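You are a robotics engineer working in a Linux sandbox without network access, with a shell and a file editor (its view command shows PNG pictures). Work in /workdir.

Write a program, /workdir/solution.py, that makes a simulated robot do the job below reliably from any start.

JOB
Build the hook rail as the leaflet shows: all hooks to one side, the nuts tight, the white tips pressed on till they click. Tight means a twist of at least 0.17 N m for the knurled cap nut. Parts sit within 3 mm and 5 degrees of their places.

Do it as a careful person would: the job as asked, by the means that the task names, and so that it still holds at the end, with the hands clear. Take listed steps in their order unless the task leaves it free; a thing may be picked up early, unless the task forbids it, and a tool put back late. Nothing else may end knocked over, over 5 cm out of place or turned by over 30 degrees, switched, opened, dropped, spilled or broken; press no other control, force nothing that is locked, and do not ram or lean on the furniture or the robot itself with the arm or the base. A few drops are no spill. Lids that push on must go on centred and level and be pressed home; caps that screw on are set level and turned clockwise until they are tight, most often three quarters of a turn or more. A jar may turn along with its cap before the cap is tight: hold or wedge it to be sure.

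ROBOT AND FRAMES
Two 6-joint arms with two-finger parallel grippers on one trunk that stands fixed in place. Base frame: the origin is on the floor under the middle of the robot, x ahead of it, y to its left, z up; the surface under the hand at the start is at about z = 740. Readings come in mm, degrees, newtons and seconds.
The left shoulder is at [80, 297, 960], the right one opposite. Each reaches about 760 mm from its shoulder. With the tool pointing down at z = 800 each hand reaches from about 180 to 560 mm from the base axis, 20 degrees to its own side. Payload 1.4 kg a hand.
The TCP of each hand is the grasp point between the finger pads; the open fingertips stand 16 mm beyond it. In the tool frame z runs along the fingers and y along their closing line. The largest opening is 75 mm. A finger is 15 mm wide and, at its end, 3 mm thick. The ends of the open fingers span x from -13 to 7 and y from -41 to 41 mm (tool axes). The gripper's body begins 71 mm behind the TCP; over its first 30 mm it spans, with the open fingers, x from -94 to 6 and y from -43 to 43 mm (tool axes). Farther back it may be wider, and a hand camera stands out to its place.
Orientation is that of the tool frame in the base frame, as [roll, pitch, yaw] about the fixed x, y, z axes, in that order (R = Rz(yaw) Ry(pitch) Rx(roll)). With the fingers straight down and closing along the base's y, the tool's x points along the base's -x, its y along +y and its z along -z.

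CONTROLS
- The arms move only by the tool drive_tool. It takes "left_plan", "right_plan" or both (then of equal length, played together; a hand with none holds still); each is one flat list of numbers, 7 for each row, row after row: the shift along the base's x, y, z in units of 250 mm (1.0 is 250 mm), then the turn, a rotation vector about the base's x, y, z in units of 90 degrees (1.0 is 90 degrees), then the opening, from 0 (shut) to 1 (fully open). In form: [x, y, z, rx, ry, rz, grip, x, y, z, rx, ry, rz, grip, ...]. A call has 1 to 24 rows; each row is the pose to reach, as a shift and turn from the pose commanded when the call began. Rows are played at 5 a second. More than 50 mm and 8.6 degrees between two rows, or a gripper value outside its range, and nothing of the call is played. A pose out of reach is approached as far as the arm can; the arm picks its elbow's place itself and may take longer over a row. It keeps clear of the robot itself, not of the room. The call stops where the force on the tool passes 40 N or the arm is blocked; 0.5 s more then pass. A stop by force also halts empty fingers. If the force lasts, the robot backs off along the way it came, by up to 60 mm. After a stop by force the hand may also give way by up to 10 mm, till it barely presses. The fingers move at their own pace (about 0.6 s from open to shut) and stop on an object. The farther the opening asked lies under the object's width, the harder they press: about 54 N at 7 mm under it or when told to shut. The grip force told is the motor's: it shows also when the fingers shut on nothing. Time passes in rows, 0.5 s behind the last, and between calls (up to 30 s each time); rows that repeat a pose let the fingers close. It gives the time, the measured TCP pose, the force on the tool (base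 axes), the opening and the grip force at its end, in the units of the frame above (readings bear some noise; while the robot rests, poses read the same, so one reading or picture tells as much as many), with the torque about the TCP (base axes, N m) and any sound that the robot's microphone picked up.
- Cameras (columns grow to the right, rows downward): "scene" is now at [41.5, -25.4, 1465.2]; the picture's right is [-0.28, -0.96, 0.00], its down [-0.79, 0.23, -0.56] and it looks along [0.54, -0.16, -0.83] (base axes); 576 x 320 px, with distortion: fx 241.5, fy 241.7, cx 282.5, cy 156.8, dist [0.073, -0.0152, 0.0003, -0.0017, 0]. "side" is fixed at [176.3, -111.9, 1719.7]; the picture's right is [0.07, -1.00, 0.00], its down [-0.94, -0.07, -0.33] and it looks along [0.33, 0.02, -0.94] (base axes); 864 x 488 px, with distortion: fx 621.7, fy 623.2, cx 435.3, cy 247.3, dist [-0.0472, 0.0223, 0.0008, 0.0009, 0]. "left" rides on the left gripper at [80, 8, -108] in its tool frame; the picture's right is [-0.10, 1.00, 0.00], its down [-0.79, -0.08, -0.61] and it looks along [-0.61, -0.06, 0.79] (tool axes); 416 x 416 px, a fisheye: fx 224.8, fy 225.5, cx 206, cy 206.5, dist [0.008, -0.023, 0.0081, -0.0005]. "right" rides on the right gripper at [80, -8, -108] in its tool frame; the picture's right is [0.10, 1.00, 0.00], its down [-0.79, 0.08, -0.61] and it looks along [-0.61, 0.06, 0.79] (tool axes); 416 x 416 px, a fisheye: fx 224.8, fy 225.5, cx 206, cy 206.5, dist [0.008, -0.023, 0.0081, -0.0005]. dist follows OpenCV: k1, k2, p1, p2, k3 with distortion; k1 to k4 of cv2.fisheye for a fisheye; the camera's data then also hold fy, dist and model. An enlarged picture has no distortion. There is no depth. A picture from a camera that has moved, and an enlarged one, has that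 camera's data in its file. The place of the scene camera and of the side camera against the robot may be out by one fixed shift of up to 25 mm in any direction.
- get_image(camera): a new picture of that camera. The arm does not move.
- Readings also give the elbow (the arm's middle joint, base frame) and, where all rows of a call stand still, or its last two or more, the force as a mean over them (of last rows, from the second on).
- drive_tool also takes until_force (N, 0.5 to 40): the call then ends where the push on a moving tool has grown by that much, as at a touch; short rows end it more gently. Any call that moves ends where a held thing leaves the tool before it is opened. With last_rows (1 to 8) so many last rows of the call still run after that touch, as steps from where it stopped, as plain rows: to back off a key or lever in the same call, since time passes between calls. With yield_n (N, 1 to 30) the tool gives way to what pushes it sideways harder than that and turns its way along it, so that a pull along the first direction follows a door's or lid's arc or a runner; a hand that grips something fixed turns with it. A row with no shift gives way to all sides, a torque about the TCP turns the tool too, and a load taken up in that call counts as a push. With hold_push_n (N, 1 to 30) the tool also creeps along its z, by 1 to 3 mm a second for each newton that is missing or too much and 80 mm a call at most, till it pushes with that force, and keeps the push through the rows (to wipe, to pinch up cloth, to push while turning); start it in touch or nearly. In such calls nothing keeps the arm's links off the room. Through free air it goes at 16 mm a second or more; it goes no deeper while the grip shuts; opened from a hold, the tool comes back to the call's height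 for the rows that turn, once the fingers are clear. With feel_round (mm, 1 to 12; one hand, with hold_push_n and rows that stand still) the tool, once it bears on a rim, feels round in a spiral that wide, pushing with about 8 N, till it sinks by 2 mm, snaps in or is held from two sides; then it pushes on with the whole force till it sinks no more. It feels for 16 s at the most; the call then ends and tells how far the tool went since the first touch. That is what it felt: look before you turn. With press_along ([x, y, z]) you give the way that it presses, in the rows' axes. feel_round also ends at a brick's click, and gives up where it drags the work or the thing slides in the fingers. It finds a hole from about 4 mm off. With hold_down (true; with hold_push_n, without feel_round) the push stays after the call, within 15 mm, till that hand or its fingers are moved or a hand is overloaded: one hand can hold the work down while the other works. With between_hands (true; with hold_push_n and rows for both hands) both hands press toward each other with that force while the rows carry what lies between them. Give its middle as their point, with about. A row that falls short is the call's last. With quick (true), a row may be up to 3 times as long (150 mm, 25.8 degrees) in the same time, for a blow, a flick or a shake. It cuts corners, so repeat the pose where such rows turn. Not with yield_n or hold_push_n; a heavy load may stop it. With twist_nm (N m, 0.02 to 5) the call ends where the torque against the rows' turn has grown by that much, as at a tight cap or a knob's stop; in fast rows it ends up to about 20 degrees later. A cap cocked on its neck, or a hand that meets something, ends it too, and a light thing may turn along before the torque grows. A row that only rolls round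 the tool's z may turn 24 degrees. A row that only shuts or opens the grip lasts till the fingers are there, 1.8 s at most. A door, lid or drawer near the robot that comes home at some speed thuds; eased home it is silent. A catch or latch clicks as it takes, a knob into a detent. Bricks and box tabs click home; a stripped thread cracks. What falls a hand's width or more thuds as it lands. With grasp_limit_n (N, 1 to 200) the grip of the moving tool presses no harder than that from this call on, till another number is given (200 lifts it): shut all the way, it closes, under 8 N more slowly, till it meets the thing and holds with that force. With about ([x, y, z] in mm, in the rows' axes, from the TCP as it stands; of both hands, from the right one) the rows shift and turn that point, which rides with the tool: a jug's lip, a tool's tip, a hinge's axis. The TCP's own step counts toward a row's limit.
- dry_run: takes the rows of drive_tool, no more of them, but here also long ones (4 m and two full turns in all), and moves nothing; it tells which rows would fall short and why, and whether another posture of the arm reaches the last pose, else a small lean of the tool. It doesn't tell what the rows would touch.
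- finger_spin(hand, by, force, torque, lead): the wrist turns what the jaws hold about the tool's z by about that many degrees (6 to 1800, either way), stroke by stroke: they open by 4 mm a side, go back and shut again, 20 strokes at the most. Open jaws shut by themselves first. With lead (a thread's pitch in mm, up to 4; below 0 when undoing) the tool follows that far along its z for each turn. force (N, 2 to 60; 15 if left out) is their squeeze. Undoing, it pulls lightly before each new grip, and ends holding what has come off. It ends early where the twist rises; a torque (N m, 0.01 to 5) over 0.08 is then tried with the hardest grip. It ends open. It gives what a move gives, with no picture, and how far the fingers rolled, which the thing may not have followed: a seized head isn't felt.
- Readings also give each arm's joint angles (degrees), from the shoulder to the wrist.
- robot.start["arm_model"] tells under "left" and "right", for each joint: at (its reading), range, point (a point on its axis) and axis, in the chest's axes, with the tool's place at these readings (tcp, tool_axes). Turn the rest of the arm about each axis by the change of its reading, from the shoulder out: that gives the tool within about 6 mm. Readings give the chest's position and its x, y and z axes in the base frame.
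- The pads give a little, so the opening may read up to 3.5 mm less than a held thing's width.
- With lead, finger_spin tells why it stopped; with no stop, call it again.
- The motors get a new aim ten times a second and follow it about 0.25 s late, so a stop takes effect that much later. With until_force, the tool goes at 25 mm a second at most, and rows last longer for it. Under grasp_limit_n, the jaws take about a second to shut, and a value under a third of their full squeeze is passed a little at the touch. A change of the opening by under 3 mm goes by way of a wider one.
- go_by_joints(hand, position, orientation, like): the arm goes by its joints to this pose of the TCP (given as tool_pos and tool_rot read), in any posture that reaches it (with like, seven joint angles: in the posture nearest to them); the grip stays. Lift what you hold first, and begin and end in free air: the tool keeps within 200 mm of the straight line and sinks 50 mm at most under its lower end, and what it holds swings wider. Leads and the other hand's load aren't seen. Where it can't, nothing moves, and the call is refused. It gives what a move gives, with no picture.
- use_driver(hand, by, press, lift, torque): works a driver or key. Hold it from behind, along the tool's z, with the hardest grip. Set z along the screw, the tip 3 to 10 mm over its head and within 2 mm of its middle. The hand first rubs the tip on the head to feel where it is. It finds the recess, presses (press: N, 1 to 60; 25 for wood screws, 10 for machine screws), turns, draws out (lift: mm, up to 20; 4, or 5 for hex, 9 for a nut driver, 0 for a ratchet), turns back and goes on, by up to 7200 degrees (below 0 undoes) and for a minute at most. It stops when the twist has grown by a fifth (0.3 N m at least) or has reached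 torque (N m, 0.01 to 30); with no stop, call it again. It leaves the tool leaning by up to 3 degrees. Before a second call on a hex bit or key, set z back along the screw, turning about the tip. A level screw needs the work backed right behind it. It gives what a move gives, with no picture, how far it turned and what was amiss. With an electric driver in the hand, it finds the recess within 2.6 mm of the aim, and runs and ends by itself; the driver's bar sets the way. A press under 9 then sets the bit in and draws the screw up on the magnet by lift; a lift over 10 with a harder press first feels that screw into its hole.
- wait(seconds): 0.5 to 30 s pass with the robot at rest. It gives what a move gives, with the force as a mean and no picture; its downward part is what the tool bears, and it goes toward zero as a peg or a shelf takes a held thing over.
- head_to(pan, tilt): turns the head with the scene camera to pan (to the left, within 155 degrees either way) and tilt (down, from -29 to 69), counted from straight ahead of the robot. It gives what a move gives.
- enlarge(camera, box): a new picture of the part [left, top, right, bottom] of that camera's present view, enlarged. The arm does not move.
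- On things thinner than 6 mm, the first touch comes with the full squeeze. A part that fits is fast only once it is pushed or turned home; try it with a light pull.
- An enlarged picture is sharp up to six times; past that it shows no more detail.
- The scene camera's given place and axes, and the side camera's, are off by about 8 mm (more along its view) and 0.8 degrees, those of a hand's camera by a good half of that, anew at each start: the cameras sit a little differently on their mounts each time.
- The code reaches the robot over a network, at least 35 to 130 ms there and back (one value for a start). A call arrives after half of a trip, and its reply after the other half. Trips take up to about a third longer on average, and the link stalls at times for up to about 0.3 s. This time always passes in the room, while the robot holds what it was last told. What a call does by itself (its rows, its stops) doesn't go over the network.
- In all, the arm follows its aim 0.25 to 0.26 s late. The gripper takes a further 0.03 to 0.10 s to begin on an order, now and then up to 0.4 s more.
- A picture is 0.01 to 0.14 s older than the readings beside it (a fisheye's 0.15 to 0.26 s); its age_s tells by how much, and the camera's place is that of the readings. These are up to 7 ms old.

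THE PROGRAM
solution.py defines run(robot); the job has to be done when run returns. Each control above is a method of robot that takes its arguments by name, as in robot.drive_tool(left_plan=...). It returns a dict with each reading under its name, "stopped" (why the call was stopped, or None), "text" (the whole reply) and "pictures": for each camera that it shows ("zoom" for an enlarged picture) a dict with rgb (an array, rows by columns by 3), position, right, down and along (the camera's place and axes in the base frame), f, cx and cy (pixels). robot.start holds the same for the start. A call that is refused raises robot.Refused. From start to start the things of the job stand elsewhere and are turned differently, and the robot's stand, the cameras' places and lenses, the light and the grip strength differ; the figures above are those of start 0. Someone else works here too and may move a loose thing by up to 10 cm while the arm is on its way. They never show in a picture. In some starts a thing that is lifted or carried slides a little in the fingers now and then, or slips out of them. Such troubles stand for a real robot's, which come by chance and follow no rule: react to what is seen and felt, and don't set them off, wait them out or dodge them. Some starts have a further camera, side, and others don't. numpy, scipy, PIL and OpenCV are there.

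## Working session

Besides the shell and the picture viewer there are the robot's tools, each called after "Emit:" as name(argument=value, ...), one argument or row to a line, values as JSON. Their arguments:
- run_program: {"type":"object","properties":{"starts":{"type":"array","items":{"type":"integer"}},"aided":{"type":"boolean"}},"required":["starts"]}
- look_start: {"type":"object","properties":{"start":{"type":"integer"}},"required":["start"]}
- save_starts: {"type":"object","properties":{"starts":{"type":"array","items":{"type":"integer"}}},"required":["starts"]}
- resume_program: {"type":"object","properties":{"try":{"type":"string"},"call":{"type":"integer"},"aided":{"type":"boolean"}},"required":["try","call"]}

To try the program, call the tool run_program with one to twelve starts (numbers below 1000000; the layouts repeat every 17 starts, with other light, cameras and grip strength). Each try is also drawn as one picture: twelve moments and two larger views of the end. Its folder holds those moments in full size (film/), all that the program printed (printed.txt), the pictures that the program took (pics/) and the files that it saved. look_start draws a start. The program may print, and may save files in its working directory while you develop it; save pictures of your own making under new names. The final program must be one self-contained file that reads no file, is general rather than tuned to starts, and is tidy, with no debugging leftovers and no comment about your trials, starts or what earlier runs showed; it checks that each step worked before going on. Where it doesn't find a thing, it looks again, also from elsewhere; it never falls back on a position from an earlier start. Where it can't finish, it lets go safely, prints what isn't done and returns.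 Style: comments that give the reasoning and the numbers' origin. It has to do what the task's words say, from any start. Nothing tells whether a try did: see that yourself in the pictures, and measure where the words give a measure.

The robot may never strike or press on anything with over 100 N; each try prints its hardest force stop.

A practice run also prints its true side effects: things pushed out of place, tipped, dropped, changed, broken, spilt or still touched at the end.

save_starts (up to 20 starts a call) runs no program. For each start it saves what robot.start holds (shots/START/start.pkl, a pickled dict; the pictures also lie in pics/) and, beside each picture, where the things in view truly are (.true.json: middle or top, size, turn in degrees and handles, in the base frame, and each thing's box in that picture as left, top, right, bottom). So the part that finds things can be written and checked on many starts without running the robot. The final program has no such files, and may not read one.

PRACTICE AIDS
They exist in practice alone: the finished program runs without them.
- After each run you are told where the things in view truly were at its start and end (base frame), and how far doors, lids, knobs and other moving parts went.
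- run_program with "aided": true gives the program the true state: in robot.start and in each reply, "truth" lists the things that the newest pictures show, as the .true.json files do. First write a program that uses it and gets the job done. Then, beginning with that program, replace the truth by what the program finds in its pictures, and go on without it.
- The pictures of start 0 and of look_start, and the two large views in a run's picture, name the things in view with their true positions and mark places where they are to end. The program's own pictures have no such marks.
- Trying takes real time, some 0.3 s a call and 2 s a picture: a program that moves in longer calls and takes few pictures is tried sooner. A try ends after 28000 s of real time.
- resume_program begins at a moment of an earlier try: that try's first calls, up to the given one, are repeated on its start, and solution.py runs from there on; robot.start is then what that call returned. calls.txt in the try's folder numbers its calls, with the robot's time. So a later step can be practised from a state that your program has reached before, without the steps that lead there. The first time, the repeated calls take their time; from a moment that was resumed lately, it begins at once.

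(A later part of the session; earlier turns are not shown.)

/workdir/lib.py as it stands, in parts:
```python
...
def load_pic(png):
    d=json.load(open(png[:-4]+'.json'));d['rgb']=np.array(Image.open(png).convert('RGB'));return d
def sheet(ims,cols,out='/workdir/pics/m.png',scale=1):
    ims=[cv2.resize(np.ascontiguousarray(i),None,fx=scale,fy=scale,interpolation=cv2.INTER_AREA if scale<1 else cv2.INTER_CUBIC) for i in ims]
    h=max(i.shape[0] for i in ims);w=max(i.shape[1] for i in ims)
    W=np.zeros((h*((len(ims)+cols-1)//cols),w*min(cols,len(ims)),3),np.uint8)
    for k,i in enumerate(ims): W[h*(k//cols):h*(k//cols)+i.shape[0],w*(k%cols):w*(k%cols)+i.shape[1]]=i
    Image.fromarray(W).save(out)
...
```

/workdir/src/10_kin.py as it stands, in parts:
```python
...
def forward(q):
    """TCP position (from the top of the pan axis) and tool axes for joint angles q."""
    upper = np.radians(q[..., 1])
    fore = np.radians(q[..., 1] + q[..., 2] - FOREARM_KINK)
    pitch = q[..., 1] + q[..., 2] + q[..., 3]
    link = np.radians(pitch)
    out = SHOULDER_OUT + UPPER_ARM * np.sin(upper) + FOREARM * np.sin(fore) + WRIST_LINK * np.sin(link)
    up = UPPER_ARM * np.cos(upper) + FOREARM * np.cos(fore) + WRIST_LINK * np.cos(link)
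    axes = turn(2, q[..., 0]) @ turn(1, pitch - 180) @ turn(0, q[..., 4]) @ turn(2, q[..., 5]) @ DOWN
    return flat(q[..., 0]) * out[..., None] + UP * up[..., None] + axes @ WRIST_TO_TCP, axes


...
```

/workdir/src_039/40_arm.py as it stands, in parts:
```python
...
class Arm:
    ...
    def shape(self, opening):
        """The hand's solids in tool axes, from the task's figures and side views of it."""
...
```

Emit:
run_program(
  starts=[142,143,144,145,146,147,148,149,150,151,152,153],
)

```text
start 142: the program ran to its end; ended at 1317 s after 776 calls; force stops 0; side effects: none; picture: runs/039_start142/film.png
truly, at the start (base frame, mm): wall plate middle [378.0, -151.0, 768.0], turned -86.0 degrees; face bar middle [479.0, -123.0, 757.0], turned -89.0 degrees; rail spacer middle [343.0, 198.0, 748.0], turned -132.0 degrees; rail hook middle [435.0, -437.0, 760.0], turned -25.0 degrees; rail spacer middle [236.0, -114.0, 748.0], turned 135.0 degrees; rail hook middle [266.0, -366.0, 760.0], turned -94.0 degrees; rail spacer middle [459.0, 133.0, 748.0], turned -31.0 degrees; rail hook middle [541.0, -300.0, 760.0], turned -19.0 degrees; rail spacer middle [548.0, -124.0, 748.0], turned -79.0 degrees; rail hook middle [265.0, -496.0, 760.0], turned 70.0 degrees; knurled cap nut middle [240.0, -64.0, 751.0], turned -73.0 degrees; hook tip middle [257.0, -408.0, 748.0], turned 27.0 degrees; knurled cap nut middle [284.0, -183.0, 751.0], turned -150.0 degrees; hook tip middle [219.0, 9.0, 748.0], turned 129.0 degrees; knurled cap nut middle [344.0, 75.0, 751.0], turned -67.0 degrees; hook tip middle [403.0, 102.0, 748.0], turned 90.0 degrees
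truly, at the end (base frame, mm): wall plate middle [382.0, -147.0, 768.0], turned -85.0 degrees; face bar middle [381.0, -147.0, 767.0], turned -85.0 degrees; rail spacer middle [385.0, -189.0, 756.0], turned -179.0 degrees; rail hook middle [362.0, -106.0, 786.0], turned -85.0 degrees; rail spacer middle [371.0, -19.0, 756.0], turned 112.0 degrees; rail hook middle [355.0, -21.0, 786.0], turned -85.0 degrees; rail spacer middle [392.0, -274.0, 756.0], turned -77.0 degrees; rail hook middle [369.0, -191.0, 786.0], turned -85.0 degrees; rail spacer middle [378.0, -104.0, 756.0], turned -65.0 degrees; rail hook middle [376.0, -275.0, 786.0], turned -86.0 degrees; knurled cap nut middle [378.0, -104.0, 793.0], turned -121.0 degrees; hook tip middle [325.0, -24.0, 805.0], turned 170.0 degrees; knurled cap nut middle [371.0, -20.0, 793.0], turned -179.0 degrees; hook tip middle [332.0, -108.0, 805.0], turned 73.0 degrees; knurled cap nut middle [385.0, -189.0, 793.0], turned -47.0 degrees; hook tip middle [346.0, -277.0, 805.0], turned 45.0 degrees
Looking again, because a tip is not where it was.
The hook rail is built.

start 143: the program ran to its end; ended at 1352 s after 774 calls; force stops 0; side effects: none; picture: runs/039_start143/film.png
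truly, at the start (base frame, mm): wall plate middle [439.0, -187.0, 768.0], turned -91.0 degrees; face bar middle [552.0, -134.0, 757.0], turned -98.0 degrees; rail spacer middle [285.0, 80.0, 748.0], turned -88.0 degrees; rail hook middle [315.0, -360.0, 760.0], turned -102.0 degrees; rail spacer middle [410.0, 49.0, 748.0], turned 75.0 degrees; rail hook middle [602.0, -395.0, 760.0], turned -178.0 degrees; rail spacer middle [324.0, -95.0, 748.0], turned 61.0 degrees; rail hook middle [538.0, -461.0, 760.0], turned 177.0 degrees; rail spacer middle [453.0, 137.0, 748.0], turned 60.0 degrees; rail hook middle [428.0, -456.0, 760.0], turned 26.0 degrees; knurled cap nut middle [504.0, 138.0, 751.0], turned 61.0 degrees; hook tip middle [376.0, 200.0, 748.0], turned -30.0 degrees; knurled cap nut middle [417.0, 194.0, 751.0], turned -112.0 degrees; hook tip middle [282.0, -179.0, 748.0], turned -48.0 degrees; knurled cap nut middle [337.0, -174.0, 751.0], turned 161.0 degrees; hook tip middle [310.0, -265.0, 748.0], turned 158.0 degrees
truly, at the end (base frame, mm): wall plate middle [441.0, -184.0, 768.0], turned -90.0 degrees; face bar middle [441.0, -185.0, 767.0], turned -90.0 degrees; rail spacer middle [442.0, -142.0, 756.0], turned -130.0 degrees; rail hook middle [426.0, -57.0, 786.0], turned -90.0 degrees; rail spacer middle [442.0, -227.0, 756.0], turned -35.0 degrees; rail hook middle [424.0, -312.0, 786.0], turned -90.0 degrees; rail spacer middle [442.0, -57.0, 756.0], turned 54.0 degrees; rail hook middle [425.0, -227.0, 786.0], turned -91.0 degrees; rail spacer middle [441.0, -312.0, 756.0], turned 11.0 degrees; rail hook middle [425.0, -142.0, 786.0], turned -90.0 degrees; knurled cap nut middle [441.0, -312.0, 793.0], turned -115.0 degrees; hook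 tip middle [394.0, -312.0, 804.0], turned -90.0 degrees; knurled cap nut middle [441.0, -227.0, 793.0], turned -165.0 degrees; hook tip middle [395.0, -142.0, 805.0], turned -46.0 degrees; knurled cap nut middle [442.0, -57.0, 793.0], turned 29.0 degrees; hook tip middle [396.0, -57.0, 805.0], turned -172.0 degrees
Looking again, because the fingers missed a hook.
The hook rail is built.

start 144: the program ran to its end; ended at 1665 s after 936 calls; force stops 0; side effects: none; picture: runs/039_start144/film.png
truly, at the start (base frame, mm): wall plate middle [431.0, -71.0, 768.0], turned -86.0 degrees; face bar middle [544.0, -72.0, 757.0], turned -91.0 degrees; rail spacer middle [227.0, 171.0, 748.0], turned -32.0 degrees; rail hook middle [369.0, -444.0, 760.0], turned -74.0 degrees; rail spacer middle [478.0, 195.0, 748.0], turned -173.0 degrees; rail hook middle [432.0, -314.0, 760.0], turned 101.0 degrees; rail spacer middle [585.0, 149.0, 748.0], turned -16.0 degrees; rail hook middle [317.0, -210.0, 760.0], turned 114.0 degrees; rail spacer middle [605.0, 88.0, 748.0], turned 62.0 degrees; rail hook middle [573.0, -360.0, 760.0], turned 78.0 degrees; knurled cap nut middle [565.0, 308.0, 751.0], turned 154.0 degrees; hook tip middle [275.0, 132.0, 748.0], turned 88.0 degrees; knurled cap nut middle [497.0, 315.0, 751.0], turned -175.0 degrees; hook tip middle [374.0, 196.0, 748.0], turned -175.0 degrees; knurled cap nut middle [286.0, -129.0, 751.0], turned 156.0 degrees; hook tip middle [373.0, -361.0, 748.0], turned -90.0 degrees
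truly, at the end (base frame, mm): wall plate middle [434.0, -69.0, 768.0], turned -86.0 degrees; face bar middle [435.0, -70.0, 767.0], turned -86.0 degrees; rail spacer middle [426.0, 58.0, 756.0], turned -55.0 degrees; rail hook middle [415.0, -29.0, 786.0], turned -86.0 degrees; rail spacer middle [432.0, -27.0, 756.0], turned 136.0 degrees; rail hook middle [421.0, -114.0, 786.0], turned -86.0 degrees; rail spacer middle [444.0, -197.0, 756.0], turned -82.0 degrees; rail hook middle [410.0, 57.0, 786.0], turned -88.0 degrees; rail spacer middle [437.0, -112.0, 756.0], turned 3.0 degrees; rail hook middle [427.0, -198.0, 786.0], turned -86.0 degrees; knurled cap nut middle [437.0, -112.0, 793.0], turned 35.0 degrees; hook tip middle [391.0, -116.0, 805.0], turned 2.0 degrees; knurled cap nut middle [443.0, -197.0, 793.0], turned 85.0 degrees; hook tip middle [397.0, -200.0, 805.0], turned 139.0 degrees; knurled cap nut middle [425.0, 58.0, 793.0], turned 134.0 degrees; hook tip middle [380.0, 56.0, 805.0], turned -100.0 degrees
Looking again, because a hook has slipped out of the hand.
The hook rail is built.

start 145: the program ran to its end; ended at 1380 s after 817 calls; force stops 0; side effects: none; picture: runs/039_start145/film.png
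truly, at the start (base frame, mm): wall plate middle [494.0, -154.0, 768.0], turned -89.0 degrees; face bar middle [571.0, -105.0, 757.0], turned -88.0 degrees; rail spacer middle [293.0, 35.0, 748.0], turned -97.0 degrees; rail hook middle [513.0, -502.0, 760.0], turned -101.0 degrees; rail spacer middle [573.0, 152.0, 748.0], turned 113.0 degrees; rail hook middle [498.0, -374.0, 760.0], turned 70.0 degrees; rail spacer middle [299.0, -83.0, 748.0], turned 121.0 degrees; rail hook middle [331.0, -321.0, 760.0], turned 56.0 degrees; rail spacer middle [419.0, 8.0, 748.0], turned 178.0 degrees; rail hook middle [389.0, -497.0, 760.0], turned 4.0 degrees; knurled cap nut middle [324.0, -187.0, 751.0], turned -59.0 degrees; hook tip middle [351.0, -259.0, 748.0], turned -166.0 degrees; knurled cap nut middle [501.0, 99.0, 751.0], turned 32.0 degrees; hook tip middle [382.0, -22.0, 748.0], turned -129.0 degrees; knurled cap nut middle [406.0, 98.0, 751.0], turned 14.0 degrees; hook tip middle [393.0, -158.0, 748.0], turned 34.0 degrees
truly, at the end (base frame, mm): wall plate middle [498.0, -151.0, 768.0], turned -90.0 degrees; face bar middle [498.0, -152.0, 767.0], turned -90.0 degrees; rail spacer middle [498.0, -108.0, 756.0], turned -68.0 degrees; rail hook middle [482.0, -109.0, 786.0], turned -90.0 degrees; rail spacer middle [498.0, -279.0, 756.0], turned 33.0 degrees; rail hook middle [481.0, -279.0, 786.0], turned -90.0 degrees; rail spacer middle [498.0, -23.0, 756.0], turned 110.0 degrees; rail hook middle [482.0, -194.0, 786.0], turned -89.0 degrees; rail spacer middle [499.0, -193.0, 756.0], turned -150.0 degrees; rail hook middle [483.0, -23.0, 786.0], turned -90.0 degrees; knurled cap nut middle [498.0, -23.0, 793.0], turned -63.0 degrees; hook tip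 middle [452.0, -195.0, 804.0], turned -167.0 degrees; knurled cap nut middle [498.0, -193.0, 793.0], turned -12.0 degrees; hook tip middle [451.0, -279.0, 805.0], turned -179.0 degrees; knurled cap nut middle [498.0, -108.0, 793.0], turned -144.0 degrees; hook tip middle [452.0, -109.0, 805.0], turned 23.0 degrees
Looking again, because a tip is not where it was.
The hook rail is built.

start 146: the program ran to its end; ended at 1860 s after 944 calls; force stops 0; side effects: none; picture: runs/039_start146/film.png
truly, at the start (base frame, mm): wall plate middle [387.0, -180.0, 768.0], turned -92.0 degrees; face bar middle [475.0, -157.0, 757.0], turned -92.0 degrees; rail spacer middle [299.0, -156.0, 748.0], turned -25.0 degrees; rail hook middle [305.0, -296.0, 760.0], turned 18.0 degrees; rail spacer middle [451.0, 57.0, 748.0], turned 91.0 degrees; rail hook middle [400.0, -445.0, 760.0], turned -155.0 degrees; rail spacer middle [261.0, -77.0, 748.0], turned -14.0 degrees; rail hook middle [474.0, -405.0, 760.0], turned 30.0 degrees; rail spacer middle [361.0, 175.0, 748.0], turned -159.0 degrees; rail hook middle [289.0, -514.0, 760.0], turned -7.0 degrees; knurled cap nut middle [520.0, 220.0, 751.0], turned 173.0 degrees; hook tip middle [175.0, -245.0, 748.0], turned 93.0 degrees; knurled cap nut middle [258.0, 46.0, 751.0], turned 4.0 degrees; hook tip middle [314.0, -104.0, 748.0], turned 53.0 degrees; knurled cap nut middle [256.0, -3.0, 751.0], turned 135.0 degrees; hook tip middle [330.0, 121.0, 748.0], turned -171.0 degrees
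truly, at the end (base frame, mm): wall plate middle [390.0, -179.0, 768.0], turned -91.0 degrees; face bar middle [390.0, -180.0, 767.0], turned -91.0 degrees; rail spacer middle [393.0, -51.0, 756.0], turned -17.0 degrees; rail hook middle [377.0, -51.0, 786.0], turned -91.0 degrees; rail spacer middle [388.0, -221.0, 756.0], turned 73.0 degrees; rail hook middle [372.0, -221.0, 786.0], turned -92.0 degrees; rail spacer middle [391.0, -136.0, 756.0], turned -38.0 degrees; rail hook middle [370.0, -306.0, 786.0], turned -91.0 degrees; rail spacer middle [386.0, -306.0, 756.0], turned 138.0 degrees; rail hook middle [374.0, -137.0, 786.0], turned -91.0 degrees; knurled cap nut middle [386.0, -306.0, 793.0], turned -55.0 degrees; hook tip middle [175.0, -245.0, 748.0], turned 93.0 degrees; knurled cap nut middle [391.0, -136.0, 793.0], turned -40.0 degrees; hook tip middle [347.0, -51.0, 805.0], turned -20.0 degrees; knurled cap nut middle [393.0, -51.0, 793.0], turned 99.0 degrees; hook tip middle [342.0, -220.0, 805.0], turned 147.0 degrees
Looking again, because no hand can get at a tip.
Looking again, because no hand can get at a tip.
Looking again, because no hand can get at a tip.
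Looking again, because no hand can get at a tip.
Looking again, because no hand can get at a tip.
Looking again, because no hand can get at a tip.
Looking again, because no hand can get at a tip.
Not done, because no hand can get at a tip. The rail still lacks: 1 x tip.

start 147: the program ran to its end; ended at 1353 s after 805 calls; force stops 0; side effects: none; picture: runs/039_start147/film.png
truly, at the start (base frame, mm): wall plate middle [478.0, -206.0, 768.0], turned -85.0 degrees; face bar middle [596.0, -344.0, 757.0], turned -86.0 degrees; rail spacer middle [502.0, 39.0, 748.0], turned 81.0 degrees; rail hook middle [337.0, -361.0, 760.0], turned -131.0 degrees; rail spacer middle [335.0, 18.0, 748.0], turned 99.0 degrees; rail hook middle [415.0, -573.0, 760.0], turned -147.0 degrees; rail spacer middle [598.0, -78.0, 748.0], turned -176.0 degrees; rail hook middle [683.0, -593.0, 760.0], turned -154.0 degrees; rail spacer middle [591.0, -8.0, 748.0], turned 179.0 degrees; rail hook middle [346.0, -449.0, 760.0], turned 89.0 degrees; knurled cap nut middle [347.0, -215.0, 751.0], turned 135.0 degrees; hook tip middle [402.0, -116.0, 748.0], turned -57.0 degrees; knurled cap nut middle [333.0, -72.0, 751.0], turned -157.0 degrees; hook tip middle [284.0, -212.0, 748.0], turned 96.0 degrees; knurled cap nut middle [363.0, 137.0, 751.0], turned 88.0 degrees; hook tip middle [501.0, -425.0, 748.0], turned 177.0 degrees
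truly, at the end (base frame, mm): wall plate middle [479.0, -203.0, 768.0], turned -85.0 degrees; face bar middle [479.0, -203.0, 767.0], turned -85.0 degrees; rail spacer middle [475.0, -161.0, 756.0], turned 56.0 degrees; rail hook middle [453.0, -78.0, 786.0], turned -84.0 degrees; rail spacer middle [469.0, -76.0, 756.0], turned 5.0 degrees; rail hook middle [459.0, -163.0, 786.0], turned -85.0 degrees; rail spacer middle [483.0, -245.0, 756.0], turned 160.0 degrees; rail hook middle [474.0, -332.0, 786.0], turned -85.0 degrees; rail spacer middle [491.0, -330.0, 756.0], turned 135.0 degrees; rail hook middle [467.0, -247.0, 786.0], turned -85.0 degrees; knurled cap nut middle [468.0, -76.0, 793.0], turned 55.0 degrees; hook tip middle [429.0, -165.0, 805.0], turned 18.0 degrees; knurled cap nut middle [476.0, -160.0, 793.0], turned 167.0 degrees; hook tip middle [423.0, -81.0, 805.0], turned 102.0 degrees; knurled cap nut middle [483.0, -245.0, 793.0], turned -76.0 degrees; hook tip middle [437.0, -250.0, 804.0], turned -88.0 degrees
The hook rail is built.

start 148: the program ran to its end; ended at 1599 s after 885 calls; force stops 0; side effects: none; picture: runs/039_start148/film.png
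truly, at the start (base frame, mm): wall plate middle [477.0, -232.0, 768.0], turned -88.0 degrees; face bar middle [580.0, -183.0, 757.0], turned -91.0 degrees; rail spacer middle [570.0, 116.0, 748.0], turned -16.0 degrees; rail hook middle [369.0, -228.0, 760.0], turned -163.0 degrees; rail spacer middle [552.0, 193.0, 748.0], turned 47.0 degrees; rail hook middle [302.0, -335.0, 760.0], turned -40.0 degrees; rail spacer middle [528.0, 97.0, 748.0], turned 38.0 degrees; rail hook middle [381.0, -452.0, 760.0], turned -59.0 degrees; rail spacer middle [468.0, -16.0, 748.0], turned 162.0 degrees; rail hook middle [609.0, -447.0, 760.0], turned 78.0 degrees; knurled cap nut middle [492.0, 41.0, 751.0], turned 79.0 degrees; hook tip middle [299.0, 93.0, 748.0], turned 127.0 degrees; knurled cap nut middle [287.0, 8.0, 751.0], turned -147.0 degrees; hook tip middle [384.0, -316.0, 748.0], turned 12.0 degrees; knurled cap nut middle [465.0, 180.0, 751.0], turned -151.0 degrees; hook tip middle [372.0, -108.0, 748.0], turned 91.0 degrees
truly, at the end (base frame, mm): wall plate middle [482.0, -231.0, 768.0], turned -88.0 degrees; face bar middle [481.0, -231.0, 767.0], turned -88.0 degrees; rail spacer middle [483.0, -274.0, 756.0], turned -83.0 degrees; rail hook middle [464.0, -189.0, 786.0], turned -88.0 degrees; rail spacer middle [485.0, -358.0, 756.0], turned -38.0 degrees; rail hook middle [462.0, -105.0, 786.0], turned -88.0 degrees; rail spacer middle [480.0, -189.0, 756.0], turned 9.0 degrees; rail hook middle [467.0, -274.0, 786.0], turned -89.0 degrees; rail spacer middle [479.0, -104.0, 756.0], turned 74.0 degrees; rail hook middle [469.0, -359.0, 786.0], turned -89.0 degrees; knurled cap nut middle [481.0, -188.0, 793.0], turned 39.0 degrees; hook tip middle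 [436.0, -275.0, 805.0], turned 70.0 degrees; knurled cap nut middle [478.0, -104.0, 793.0], turned 42.0 degrees; hook tip middle [432.0, -106.0, 805.0], turned 5.0 degrees; knurled cap nut middle [485.0, -358.0, 793.0], turned 64.0 degrees; hook tip middle [434.0, -191.0, 805.0], turned 41.0 degrees
Looking again, because a nut is not where it was.
Looking again, because the place for a nut is not in sight.
The hook rail is built.

start 149: the program ran to its end; ended at 1447 s after 849 calls; force stops 0; side effects: none; picture: runs/039_start149/film.png
truly, at the start (base frame, mm): wall plate middle [398.0, -111.0, 768.0], turned -80.0 degrees; face bar middle [506.0, -15.0, 757.0], turned -89.0 degrees; rail spacer middle [319.0, 108.0, 748.0], turned 165.0 degrees; rail hook middle [292.0, -358.0, 760.0], turned -164.0 degrees; rail spacer middle [608.0, -38.0, 748.0], turned -86.0 degrees; rail hook middle [391.0, -334.0, 760.0], turned 97.0 degrees; rail spacer middle [572.0, 162.0, 748.0], turned -169.0 degrees; rail hook middle [600.0, -440.0, 760.0], turned 85.0 degrees; rail spacer middle [288.0, 168.0, 748.0], turned 152.0 degrees; rail hook middle [514.0, -353.0, 760.0], turned 90.0 degrees; knurled cap nut middle [239.0, -37.0, 751.0], turned -106.0 degrees; hook tip middle [275.0, 258.0, 748.0], turned -68.0 degrees; knurled cap nut middle [381.0, 195.0, 751.0], turned -11.0 degrees; hook tip middle [324.0, 224.0, 748.0], turned -143.0 degrees; knurled cap nut middle [367.0, 250.0, 751.0], turned -19.0 degrees; hook tip middle [609.0, -189.0, 748.0], turned -180.0 degrees
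truly, at the end (base frame, mm): wall plate middle [404.0, -108.0, 768.0], turned -80.0 degrees; face bar middle [403.0, -108.0, 767.0], turned -80.0 degrees; rail spacer middle [383.0, 18.0, 756.0], turned 83.0 degrees; rail hook middle [367.0, 15.0, 786.0], turned -80.0 degrees; rail spacer middle [410.0, -150.0, 756.0], turned -94.0 degrees; rail hook middle [381.0, -69.0, 786.0], turned -79.0 degrees; rail spacer middle [426.0, -234.0, 756.0], turned 121.0 degrees; rail hook middle [409.0, -236.0, 786.0], turned -81.0 degrees; rail spacer middle [397.0, -67.0, 756.0], turned 131.0 degrees; rail hook middle [395.0, -153.0, 786.0], turned -81.0 degrees; knurled cap nut middle [382.0, 17.0, 793.0], turned -142.0 degrees; hook tip middle [379.0, -241.0, 804.0], turned -128.0 degrees; knurled cap nut middle [396.0, -66.0, 793.0], turned -45.0 degrees; hook tip middle [365.0, -158.0, 804.0], turned 178.0 degrees; knurled cap nut middle [411.0, -150.0, 793.0], turned -122.0 degrees; hook tip middle [352.0, -75.0, 805.0], turned -151.0 degrees
The hook rail is built.

start 150: the program ran to its end; ended at 4066 s after 1835 calls; force stops 0; side effects: none; picture: runs/039_start150/film.png
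truly, at the start (base frame, mm): wall plate middle [463.0, -57.0, 768.0], turned -102.0 degrees; face bar middle [571.0, -100.0, 757.0], turned -91.0 degrees; rail spacer middle [628.0, -33.0, 748.0], turned 17.0 degrees; rail hook middle [685.0, -365.0, 760.0], turned 7.0 degrees; rail spacer middle [453.0, 155.0, 748.0], turned 111.0 degrees; rail hook middle [450.0, -442.0, 760.0], turned 129.0 degrees; rail spacer middle [282.0, -15.0, 748.0], turned -28.0 degrees; rail hook middle [500.0, -287.0, 760.0], turned -138.0 degrees; rail spacer middle [495.0, 227.0, 748.0], turned -119.0 degrees; rail hook middle [520.0, -535.0, 760.0], turned 120.0 degrees; knurled cap nut middle [541.0, 152.0, 751.0], turned -153.0 degrees; hook tip middle [412.0, -295.0, 748.0], turned 36.0 degrees; knurled cap nut middle [395.0, 144.0, 751.0], turned 90.0 degrees; hook tip middle [328.0, -157.0, 748.0], turned 130.0 degrees; knurled cap nut middle [617.0, 221.0, 751.0], turned -63.0 degrees; hook tip middle [309.0, -254.0, 748.0], turned -49.0 degrees
truly, at the end (base frame, mm): wall plate middle [458.0, 118.0, 768.0], turned -89.0 degrees; face bar middle [559.0, -159.0, 757.0], turned -86.0 degrees; rail spacer middle [618.0, -130.0, 748.0], turned -19.0 degrees; rail hook middle [692.0, -432.0, 760.0], turned 4.0 degrees; rail spacer middle [458.0, 161.0, 756.0], turned 117.0 degrees; rail hook middle [450.0, -442.0, 760.0], turned 129.0 degrees; rail spacer middle [457.0, 246.0, 756.0], turned -64.0 degrees; rail hook middle [500.0, -287.0, 760.0], turned -138.0 degrees; rail spacer middle [497.0, 227.0, 748.0], turned -118.0 degrees; rail hook middle [520.0, -535.0, 760.0], turned 120.0 degrees; knurled cap nut middle [541.0, 152.0, 751.0], turned -153.0 degrees; hook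 tip middle [412.0, -295.0, 748.0], turned 36.0 degrees; knurled cap nut middle [395.0, 144.0, 751.0], turned 90.0 degrees; hook tip middle [328.0, -157.0, 748.0], turned 130.0 degrees; knurled cap nut middle [617.0, 221.0, 751.0], turned -63.0 degrees; hook tip middle [309.0, -254.0, 748.0], turned -49.0 degrees
Looking again, because a spacer sticks on its way down.
Looking again, because no spacer comes to stand where a hand can take it to the rail.
Looking again, because no spacer comes to stand where a hand can take it to the rail.
Looking again, because no spacer comes to stand where a hand can take it to the rail.
Looking again, because no spacer comes to stand where a hand can take it to the rail.
Looking again, because no spacer comes to stand where a hand can take it to the rail.
Looking again, because no spacer comes to stand where a hand can take it to the rail.
Looking again, because the right hand's looks at the studs disagree.
Looking again, because the right hand's looks at the studs disagree.
Looking again, because the right hand's looks at the studs disagree.
Looking again, because the right hand's looks at the studs disagree.
Looking again, because the right hand's looks at the studs disagree.
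Looking again, because the right hand's looks at the studs disagree.
Looking again, because the right hand's looks at the studs disagree.
Not done, because the right hand's looks at the studs disagree. The rail still lacks: 3 x spacer, 1 x bar, 4 x hook, 4 x nut, 4 x tip.

start 151: the program ran to its end; ended at 1219 s after 738 calls; force stops 0; side effects: none; picture: runs/039_start151/film.png
truly, at the start (base frame, mm): wall plate middle [462.0, -224.0, 768.0], turned 93.0 degrees; face bar middle [588.0, -201.0, 757.0], turned -77.0 degrees; rail spacer middle [331.0, -1.0, 748.0], turned 153.0 degrees; rail hook middle [479.0, -461.0, 760.0], turned -170.0 degrees; rail spacer middle [554.0, 22.0, 748.0], turned 1.0 degrees; rail hook middle [586.0, -436.0, 760.0], turned -114.0 degrees; rail spacer middle [442.0, 180.0, 748.0], turned -110.0 degrees; rail hook middle [305.0, -427.0, 760.0], turned -103.0 degrees; rail spacer middle [284.0, 218.0, 748.0], turned -82.0 degrees; rail hook middle [559.0, -528.0, 760.0], turned -147.0 degrees; knurled cap nut middle [399.0, -16.0, 751.0], turned 33.0 degrees; hook tip middle [371.0, -118.0, 748.0], turned -30.0 degrees; knurled cap nut middle [499.0, -9.0, 751.0], turned -72.0 degrees; hook tip middle [373.0, 126.0, 748.0], turned 165.0 degrees; knurled cap nut middle [339.0, -65.0, 751.0], turned -175.0 degrees; hook tip middle [434.0, -530.0, 748.0], turned -44.0 degrees
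truly, at the end (base frame, mm): wall plate middle [465.0, -222.0, 768.0], turned 94.0 degrees; face bar middle [464.0, -222.0, 767.0], turned -86.0 degrees; rail spacer middle [457.0, -95.0, 756.0], turned 128.0 degrees; rail hook middle [445.0, -181.0, 786.0], turned -86.0 degrees; rail spacer middle [467.0, -264.0, 756.0], turned -17.0 degrees; rail hook middle [451.0, -266.0, 786.0], turned -86.0 degrees; rail spacer middle [473.0, -349.0, 756.0], turned 162.0 degrees; rail hook middle [440.0, -96.0, 786.0], turned -86.0 degrees; rail spacer middle [461.0, -180.0, 756.0], turned -140.0 degrees; rail hook middle [456.0, -351.0, 786.0], turned -86.0 degrees; knurled cap nut middle [467.0, -265.0, 793.0], turned -18.0 degrees; hook tip middle [415.0, -183.0, 805.0], turned -37.0 degrees; knurled cap nut middle [473.0, -349.0, 793.0], turned 128.0 degrees; hook tip middle [426.0, -353.0, 805.0], turned 108.0 degrees; knurled cap nut middle [462.0, -180.0, 793.0], turned 146.0 degrees; hook tip middle [421.0, -268.0, 805.0], turned -11.0 degrees
The hook rail is built.

start 152: the program ran to its end; ended at 1850 s after 1004 calls; force stops 0; side effects: none; picture: runs/039_start152/film.png
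truly, at the start (base frame, mm): wall plate middle [522.0, -158.0, 768.0], turned -88.0 degrees; face bar middle [607.0, -175.0, 757.0], turned -85.0 degrees; rail spacer middle [477.0, 238.0, 748.0], turned 174.0 degrees; rail hook middle [352.0, -236.0, 760.0], turned 130.0 degrees; rail spacer middle [341.0, 176.0, 748.0], turned -160.0 degrees; rail hook middle [490.0, -430.0, 760.0], turned 111.0 degrees; rail spacer middle [714.0, 210.0, 748.0], turned -114.0 degrees; rail hook middle [425.0, -212.0, 760.0], turned 172.0 degrees; rail spacer middle [598.0, 28.0, 748.0], turned -152.0 degrees; rail hook middle [675.0, -583.0, 760.0], turned 11.0 degrees; knurled cap nut middle [351.0, 38.0, 751.0], turned -102.0 degrees; hook tip middle [556.0, 144.0, 748.0], turned -169.0 degrees; knurled cap nut middle [410.0, 52.0, 751.0], turned 91.0 degrees; hook tip middle [553.0, -355.0, 748.0], turned -25.0 degrees; knurled cap nut middle [530.0, 210.0, 751.0], turned 89.0 degrees; hook tip middle [359.0, -168.0, 748.0], turned -110.0 degrees
truly, at the end (base frame, mm): wall plate middle [526.0, -157.0, 768.0], turned -88.0 degrees; face bar middle [526.0, -158.0, 767.0], turned -88.0 degrees; rail spacer middle [528.0, -200.0, 756.0], turned 37.0 degrees; rail hook middle [511.0, -201.0, 786.0], turned -87.0 degrees; rail spacer middle [522.0, -30.0, 756.0], turned 172.0 degrees; rail hook middle [509.0, -116.0, 786.0], turned -88.0 degrees; rail spacer middle [531.0, -284.0, 756.0], turned 170.0 degrees; rail hook middle [506.0, -30.0, 786.0], turned -88.0 degrees; rail spacer middle [525.0, -115.0, 756.0], turned -90.0 degrees; rail hook middle [514.0, -285.0, 786.0], turned -88.0 degrees; knurled cap nut middle [522.0, -30.0, 793.0], turned -133.0 degrees; hook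 tip middle [484.0, -287.0, 804.0], turned 133.0 degrees; knurled cap nut middle [525.0, -115.0, 793.0], turned 49.0 degrees; hook tip middle [479.0, -117.0, 805.0], turned 135.0 degrees; knurled cap nut middle [531.0, -284.0, 793.0], turned -4.0 degrees; hook tip middle [476.0, -31.0, 805.0], turned -18.0 degrees
Looking again, because the place for a hook is not in sight.
Looking again, because the place for a hook is not in sight.
Looking again, because the place for a hook is not in sight.
The hook rail is built.

start 153: the program ran to its end; ended at 1450 s after 837 calls; force stops 0; side effects: none; picture: runs/039_start153/film.png
truly, at the start (base frame, mm): wall plate middle [487.0, -138.0, 768.0], turned -90.0 degrees; face bar middle [575.0, -69.0, 757.0], turned -81.0 degrees; rail spacer middle [523.0, 304.0, 748.0], turned -119.0 degrees; rail hook middle [403.0, -452.0, 760.0], turned -122.0 degrees; rail spacer middle [493.0, 129.0, 748.0], turned 161.0 degrees; rail hook middle [586.0, -410.0, 760.0], turned -82.0 degrees; rail spacer middle [556.0, 155.0, 748.0], turned 39.0 degrees; rail hook middle [341.0, -45.0, 760.0], turned -179.0 degrees; rail spacer middle [620.0, 281.0, 748.0], turned 179.0 degrees; rail hook middle [467.0, -376.0, 760.0], turned 100.0 degrees; knurled cap nut middle [711.0, 161.0, 751.0], turned 44.0 degrees; hook tip middle [293.0, -337.0, 748.0], turned 42.0 degrees; knurled cap nut middle [448.0, 168.0, 751.0], turned 7.0 degrees; hook tip middle [377.0, -276.0, 748.0], turned -166.0 degrees; knurled cap nut middle [443.0, 219.0, 751.0], turned 146.0 degrees; hook tip middle [276.0, 68.0, 748.0], turned -169.0 degrees
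truly, at the end (base frame, mm): wall plate middle [493.0, -136.0, 768.0], turned -90.0 degrees; face bar middle [493.0, -136.0, 767.0], turned -91.0 degrees; rail spacer middle [493.0, -178.0, 756.0], turned -113.0 degrees; rail hook middle [477.0, -94.0, 786.0], turned -90.0 degrees; rail spacer middle [494.0, -9.0, 756.0], turned 146.0 degrees; rail hook middle [477.0, -179.0, 786.0], turned -91.0 degrees; rail spacer middle [494.0, -94.0, 756.0], turned -1.0 degrees; rail hook middle [479.0, -8.0, 786.0], turned -90.0 degrees; rail spacer middle [493.0, -264.0, 756.0], turned 87.0 degrees; rail hook middle [476.0, -264.0, 786.0], turned -90.0 degrees; knurled cap nut middle [493.0, -263.0, 793.0], turned -41.0 degrees; hook tip middle [449.0, -8.0, 804.0], turned 162.0 degrees; knurled cap nut middle [494.0, -93.0, 793.0], turned -139.0 degrees; hook tip middle [447.0, -94.0, 805.0], turned -108.0 degrees; knurled cap nut middle [493.0, -178.0, 793.0], turned 63.0 degrees; hook tip middle [446.0, -178.0, 804.0], turned 150.0 degrees
The hook rail is built.
```

```bash
cd /workdir; ls runs/039_start150 runs/039_start150/film; ls runs/039_start150/pics | wc -l; awk '{print $1,$2,$4}' runs/039_start150/calls.txt | sed -n 100,260p | awk '{printf "%s:%s:%s  ",$1,$2,substr($3,1,3)} END{print ""}'; ls runs/039_start150/pics | grep png | sed -n 40,110p | tr '\n' ' '
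```

```text
runs/039_start150:
calls.txt
film
film.png
pics
printed.txt
solution.py

runs/039_start150/film:
00_0s.png
01_103s.png
02_273s.png
03_764s.png
04_1186s.png
05_1613s.png
06_2053s.png
07_2301s.png
08_2688s.png
09_3516s.png
10_3826s.png
11_4066s.png
1450
100:146.8:enl  101:147.0:enl  102:149.3:dri  103:152.1:dri  104:153.4:dri  105:154.4:dri  106:156.8:dri  107:159.6:dri  108:160.8:dri  109:161.8:dri  110:165.7:dri  111:168.3:dri  112:169.8:dri  113:170.8:dri  114:171.8:dri  115:173.2:dri  116:177.5:dri  117:180.5:dri  118:180.6:enl  119:181.6:dri  120:184.6:dri  121:184.7:enl  122:186.6:dri  123:187.6:dri  124:189.4:dri  125:189.5:enl  126:192.5:dri  127:195.5:dri  128:195.6:enl  129:195.8:enl  130:196.9:dri  131:198.4:dri  132:199.3:dri  133:202.2:dri  134:206.2:dri  135:207.2:dri  136:208.6:dri  137:214.1:dri  138:216.2:dri  139:221.6:dri  140:226.6:dri  141:229.6:dri  142:229.7:enl  143:230.8:dri  144:233.8:dri  145:233.9:enl  146:235.9:dri  147:237.3:dri  148:239.1:dri  149:239.2:enl  150:241.9:dri  151:244.9:dri  152:245.2:enl  153:245.4:enl  154:246.2:dri  155:247.8:dri  156:248.6:dri  157:251.6:dri  158:254.1:dri  159:256.3:dri  160:257.6:dri  161:259.8:dri  162:261.1:dri  163:263.3:dri  164:264.4:dri  165:266.6:dri  166:267.8:dri  167:270.0:dri  168:271.3:dri  169:273.5:dri  170:274.7:dri  171:276.9:dri  172:278.1:dri  173:280.3:dri  174:281.5:dri  175:283.7:dri  176:284.9:dri  177:287.9:dri  178:290.3:dri  179:291.5:dri  180:292.8:dri  181:293.8:dri  182:295.2:dri  183:300.6:dri  184:305.0:dri  185:306.1:hea  186:306.2:get  187:306.3:enl  188:306.4:enl  189:306.5:enl  190:306.6:enl  191:306.7:enl  192:306.8:enl  193:306.9:enl  194:307.0:enl  195:307.1:enl  196:314.9:dri  197:317.9:dri  198:317.9:enl  199:319.4:dri  200:322.4:dri  201:322.4:enl  202:333.4:dri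  203:336.4:dri  204:336.5:enl  205:337.9:dri  206:340.9:dri  207:341.0:enl  208:352.9:dri  209:354.1:hea  210:354.2:get  211:354.3:enl  212:354.4:enl  213:354.5:enl  214:354.6:enl  215:354.6:enl  216:354.8:enl  217:354.9:enl  218:354.9:enl  219:355.0:enl  220:361.8:dri  221:364.8:dri  222:364.9:get  223:369.0:dri  224:372.0:dri  225:372.1:get  226:377.6:dri  227:379.2:dri  228:384.6:dri  229:387.6:dri  230:387.7:get  231:391.9:dri  232:395.0:dri  233:395.1:get  234:399.0:dri  235:401.2:dri  236:404.2:dri  237:404.3:get  238:409.1:dri  239:412.1:dri  240:412.2:get  241:415.7:dri  242:418.7:dri  243:418.8:get  244:421.0:dri  245:424.0:dri  246:424.1:get  247:427.8:dri  248:430.8:dri  249:430.9:get  250:433.5:dri  251:436.5:dri  252:436.6:get  253:442.2:dri  254:443.7:dri  255:449.2:dri  256:450.4:dri  257:453.4:dri  258:453.5:get  259:457.3:dri  260:460.5:dri  
095_left.png 096_zoom.png 097_zoom.png 098_zoom.png 1001_zoom.png 1004_zoom.png 1007_zoom.png 1012_zoom.png 1018_zoom.png 1021_zoom.png 1024_zoom.png 102_zoom.png 1033_zoom.png 1036_zoom.png 1039_scene.png 103_zoom.png 1040_zoom.png 1041_zoom.png 1042_zoom.png 1043_zoom.png 1044_zoom.png 1045_zoom.png 1046_zoom.png 1047_zoom.png 1048_zoom.png 1051_zoom.png 1054_zoom.png 1057_zoom.png 1060_zoom.png 1065_zoom.png 106_zoom.png 1071_zoom.png 1074_zoom.png 1077_zoom.png 107_zoom.png 1086_zoom.png 1089_zoom.png 108_zoom.png 1092_scene.png 1093_zoom.png 1094_zoom.png 1095_zoom.png 1096_zoom.png 1097_zoom.png 1098_zoom.png 1099_zoom.png 1100_zoom.png 1101_zoom.png 1104_zoom.png 1107_zoom.png 110_zoom.png 1110_zoom.png 1113_zoom.png 1118_zoom.png 1124_zoom.png 1127_zoom.png 1130_zoom.png 1139_scene.png 113_zoom.png 1140_zoom.png 1141_zoom.png 1142_zoom.png 1143_zoom.png 1144_zoom.png 1145_zoom.png 1146_zoom.png 1147_zoom.png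 1148_zoom.png 114_zoom.png 1152_zoom.png 1155_zoom.png 
```

View /workdir/runs/039_start150/film.png

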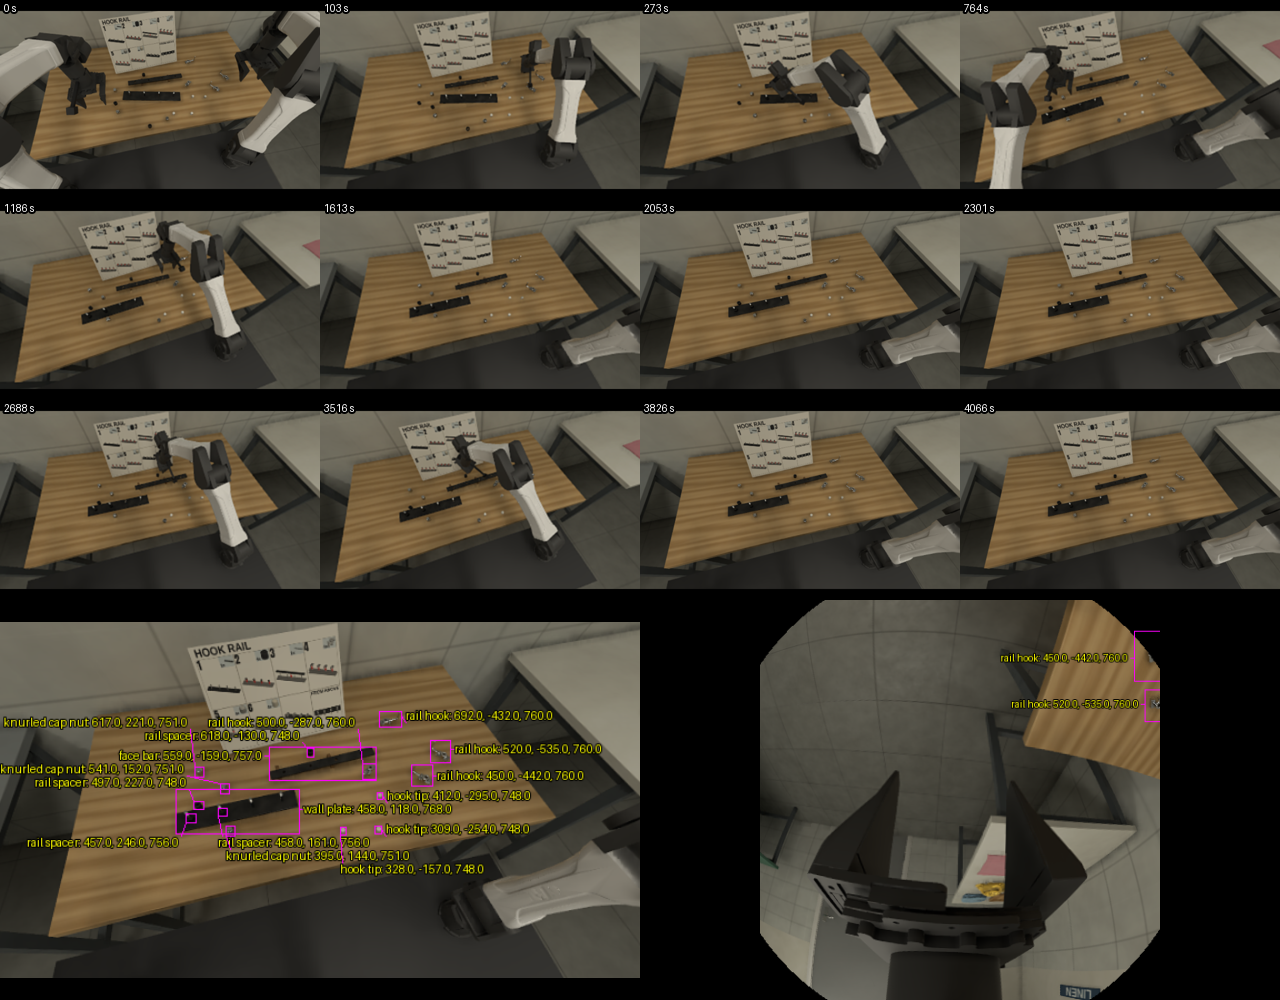

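```bash
cd /workdir && cat > v150.py <<'EOF'
from lib import *
d='runs/039_start150/pics/'
ims=[]
for n in ('118_zoom','125_zoom','128_zoom','129_zoom','142_zoom','145_zoom','149_zoom','152_zoom','153_zoom'):
    p=load_pic(d+n+'.png');im=(255*(p['rgb']/255.)**.6).astype(np.uint8).copy();cv2.putText(im,n+' %s'%np.round(p['position']),(3,14),0,.45,(0,255,255),1);ims.append(im)
for f in (d+'186_scene.png','runs/039_start150/film/02_273s.png'):
    im=np.array(Image.open(f).convert('RGB'));h,w=im.shape[:2];ims.append(cv2.resize(im[int(h*.1):int(h*.8),int(w*.25):int(w*.65)],(416,416),interpolation=cv2.INTER_CUBIC))
sheet(ims,4,scale=.9)
EOF
python3 v150.py; head -3 runs/039_start150/calls.txt; ls runs/039_start150/pics | sort -n | sed -n 1,130p | grep png | tr '\n' ' '
```

```text
1 4.4 s drive_tool
2 8.0 s drive_tool
3 9.1 s head_to
000_left.png 000_right.png 000_scene.png 000_side.png 005_scene.png 006_zoom.png 007_zoom.png 008_zoom.png 009_zoom.png 010_zoom.png 011_zoom.png 012_zoom.png 013_zoom.png 014_zoom.png 017_zoom.png 018_zoom.png 019_zoom.png 023_right.png 024_zoom.png 025_zoom.png 029_zoom.png 030_zoom.png 031_zoom.png 035_zoom.png 036_zoom.png 037_zoom.png 041_zoom.png 042_zoom.png 043_zoom.png 044_zoom.png 048_zoom.png 049_zoom.png 052_zoom.png 054_zoom.png 058_zoom.png 059_zoom.png 089_zoom.png 090_zoom.png 091_zoom.png 095_left.png 096_zoom.png 097_zoom.png 098_zoom.png 102_zoom.png 103_zoom.png 106_zoom.png 107_zoom.png 108_zoom.png 110_zoom.png 113_zoom.png 114_zoom.png 115_zoom.png 119_zoom.png 120_zoom.png 121_zoom.png 142_zoom.png 145_zoom.png 149_zoom.png 153_zoom.png 154_zoom.png 169_zoom.png 173_zoom.png 177_zoom.png 180_zoom.png 181_zoom.png Traceback (most recent call last):
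  File "/workdir/v150.py", line 5, in <module>
    p=load_pic(d+n+'.png');im=(255*(p['rgb']/255.)**.6).astype(np.uint8).copy();cv2.putText(im,n+' %s'%np.round(p['position']),(3,14),0,.45,(0,255,255),1);ims.append(im)
  File "/workdir/lib.py", line 7, in load_pic
    d=json.load(open(png[:-4]+'.json'));d['rgb']=np.array(Image.open(png).convert('RGB'));return d
                ~~~~^^^^^^^^^^^^^^^^^^
FileNotFoundError: [Errno 2] No such file or directory: 'runs/039_start150/pics/118_zoom.json'
```

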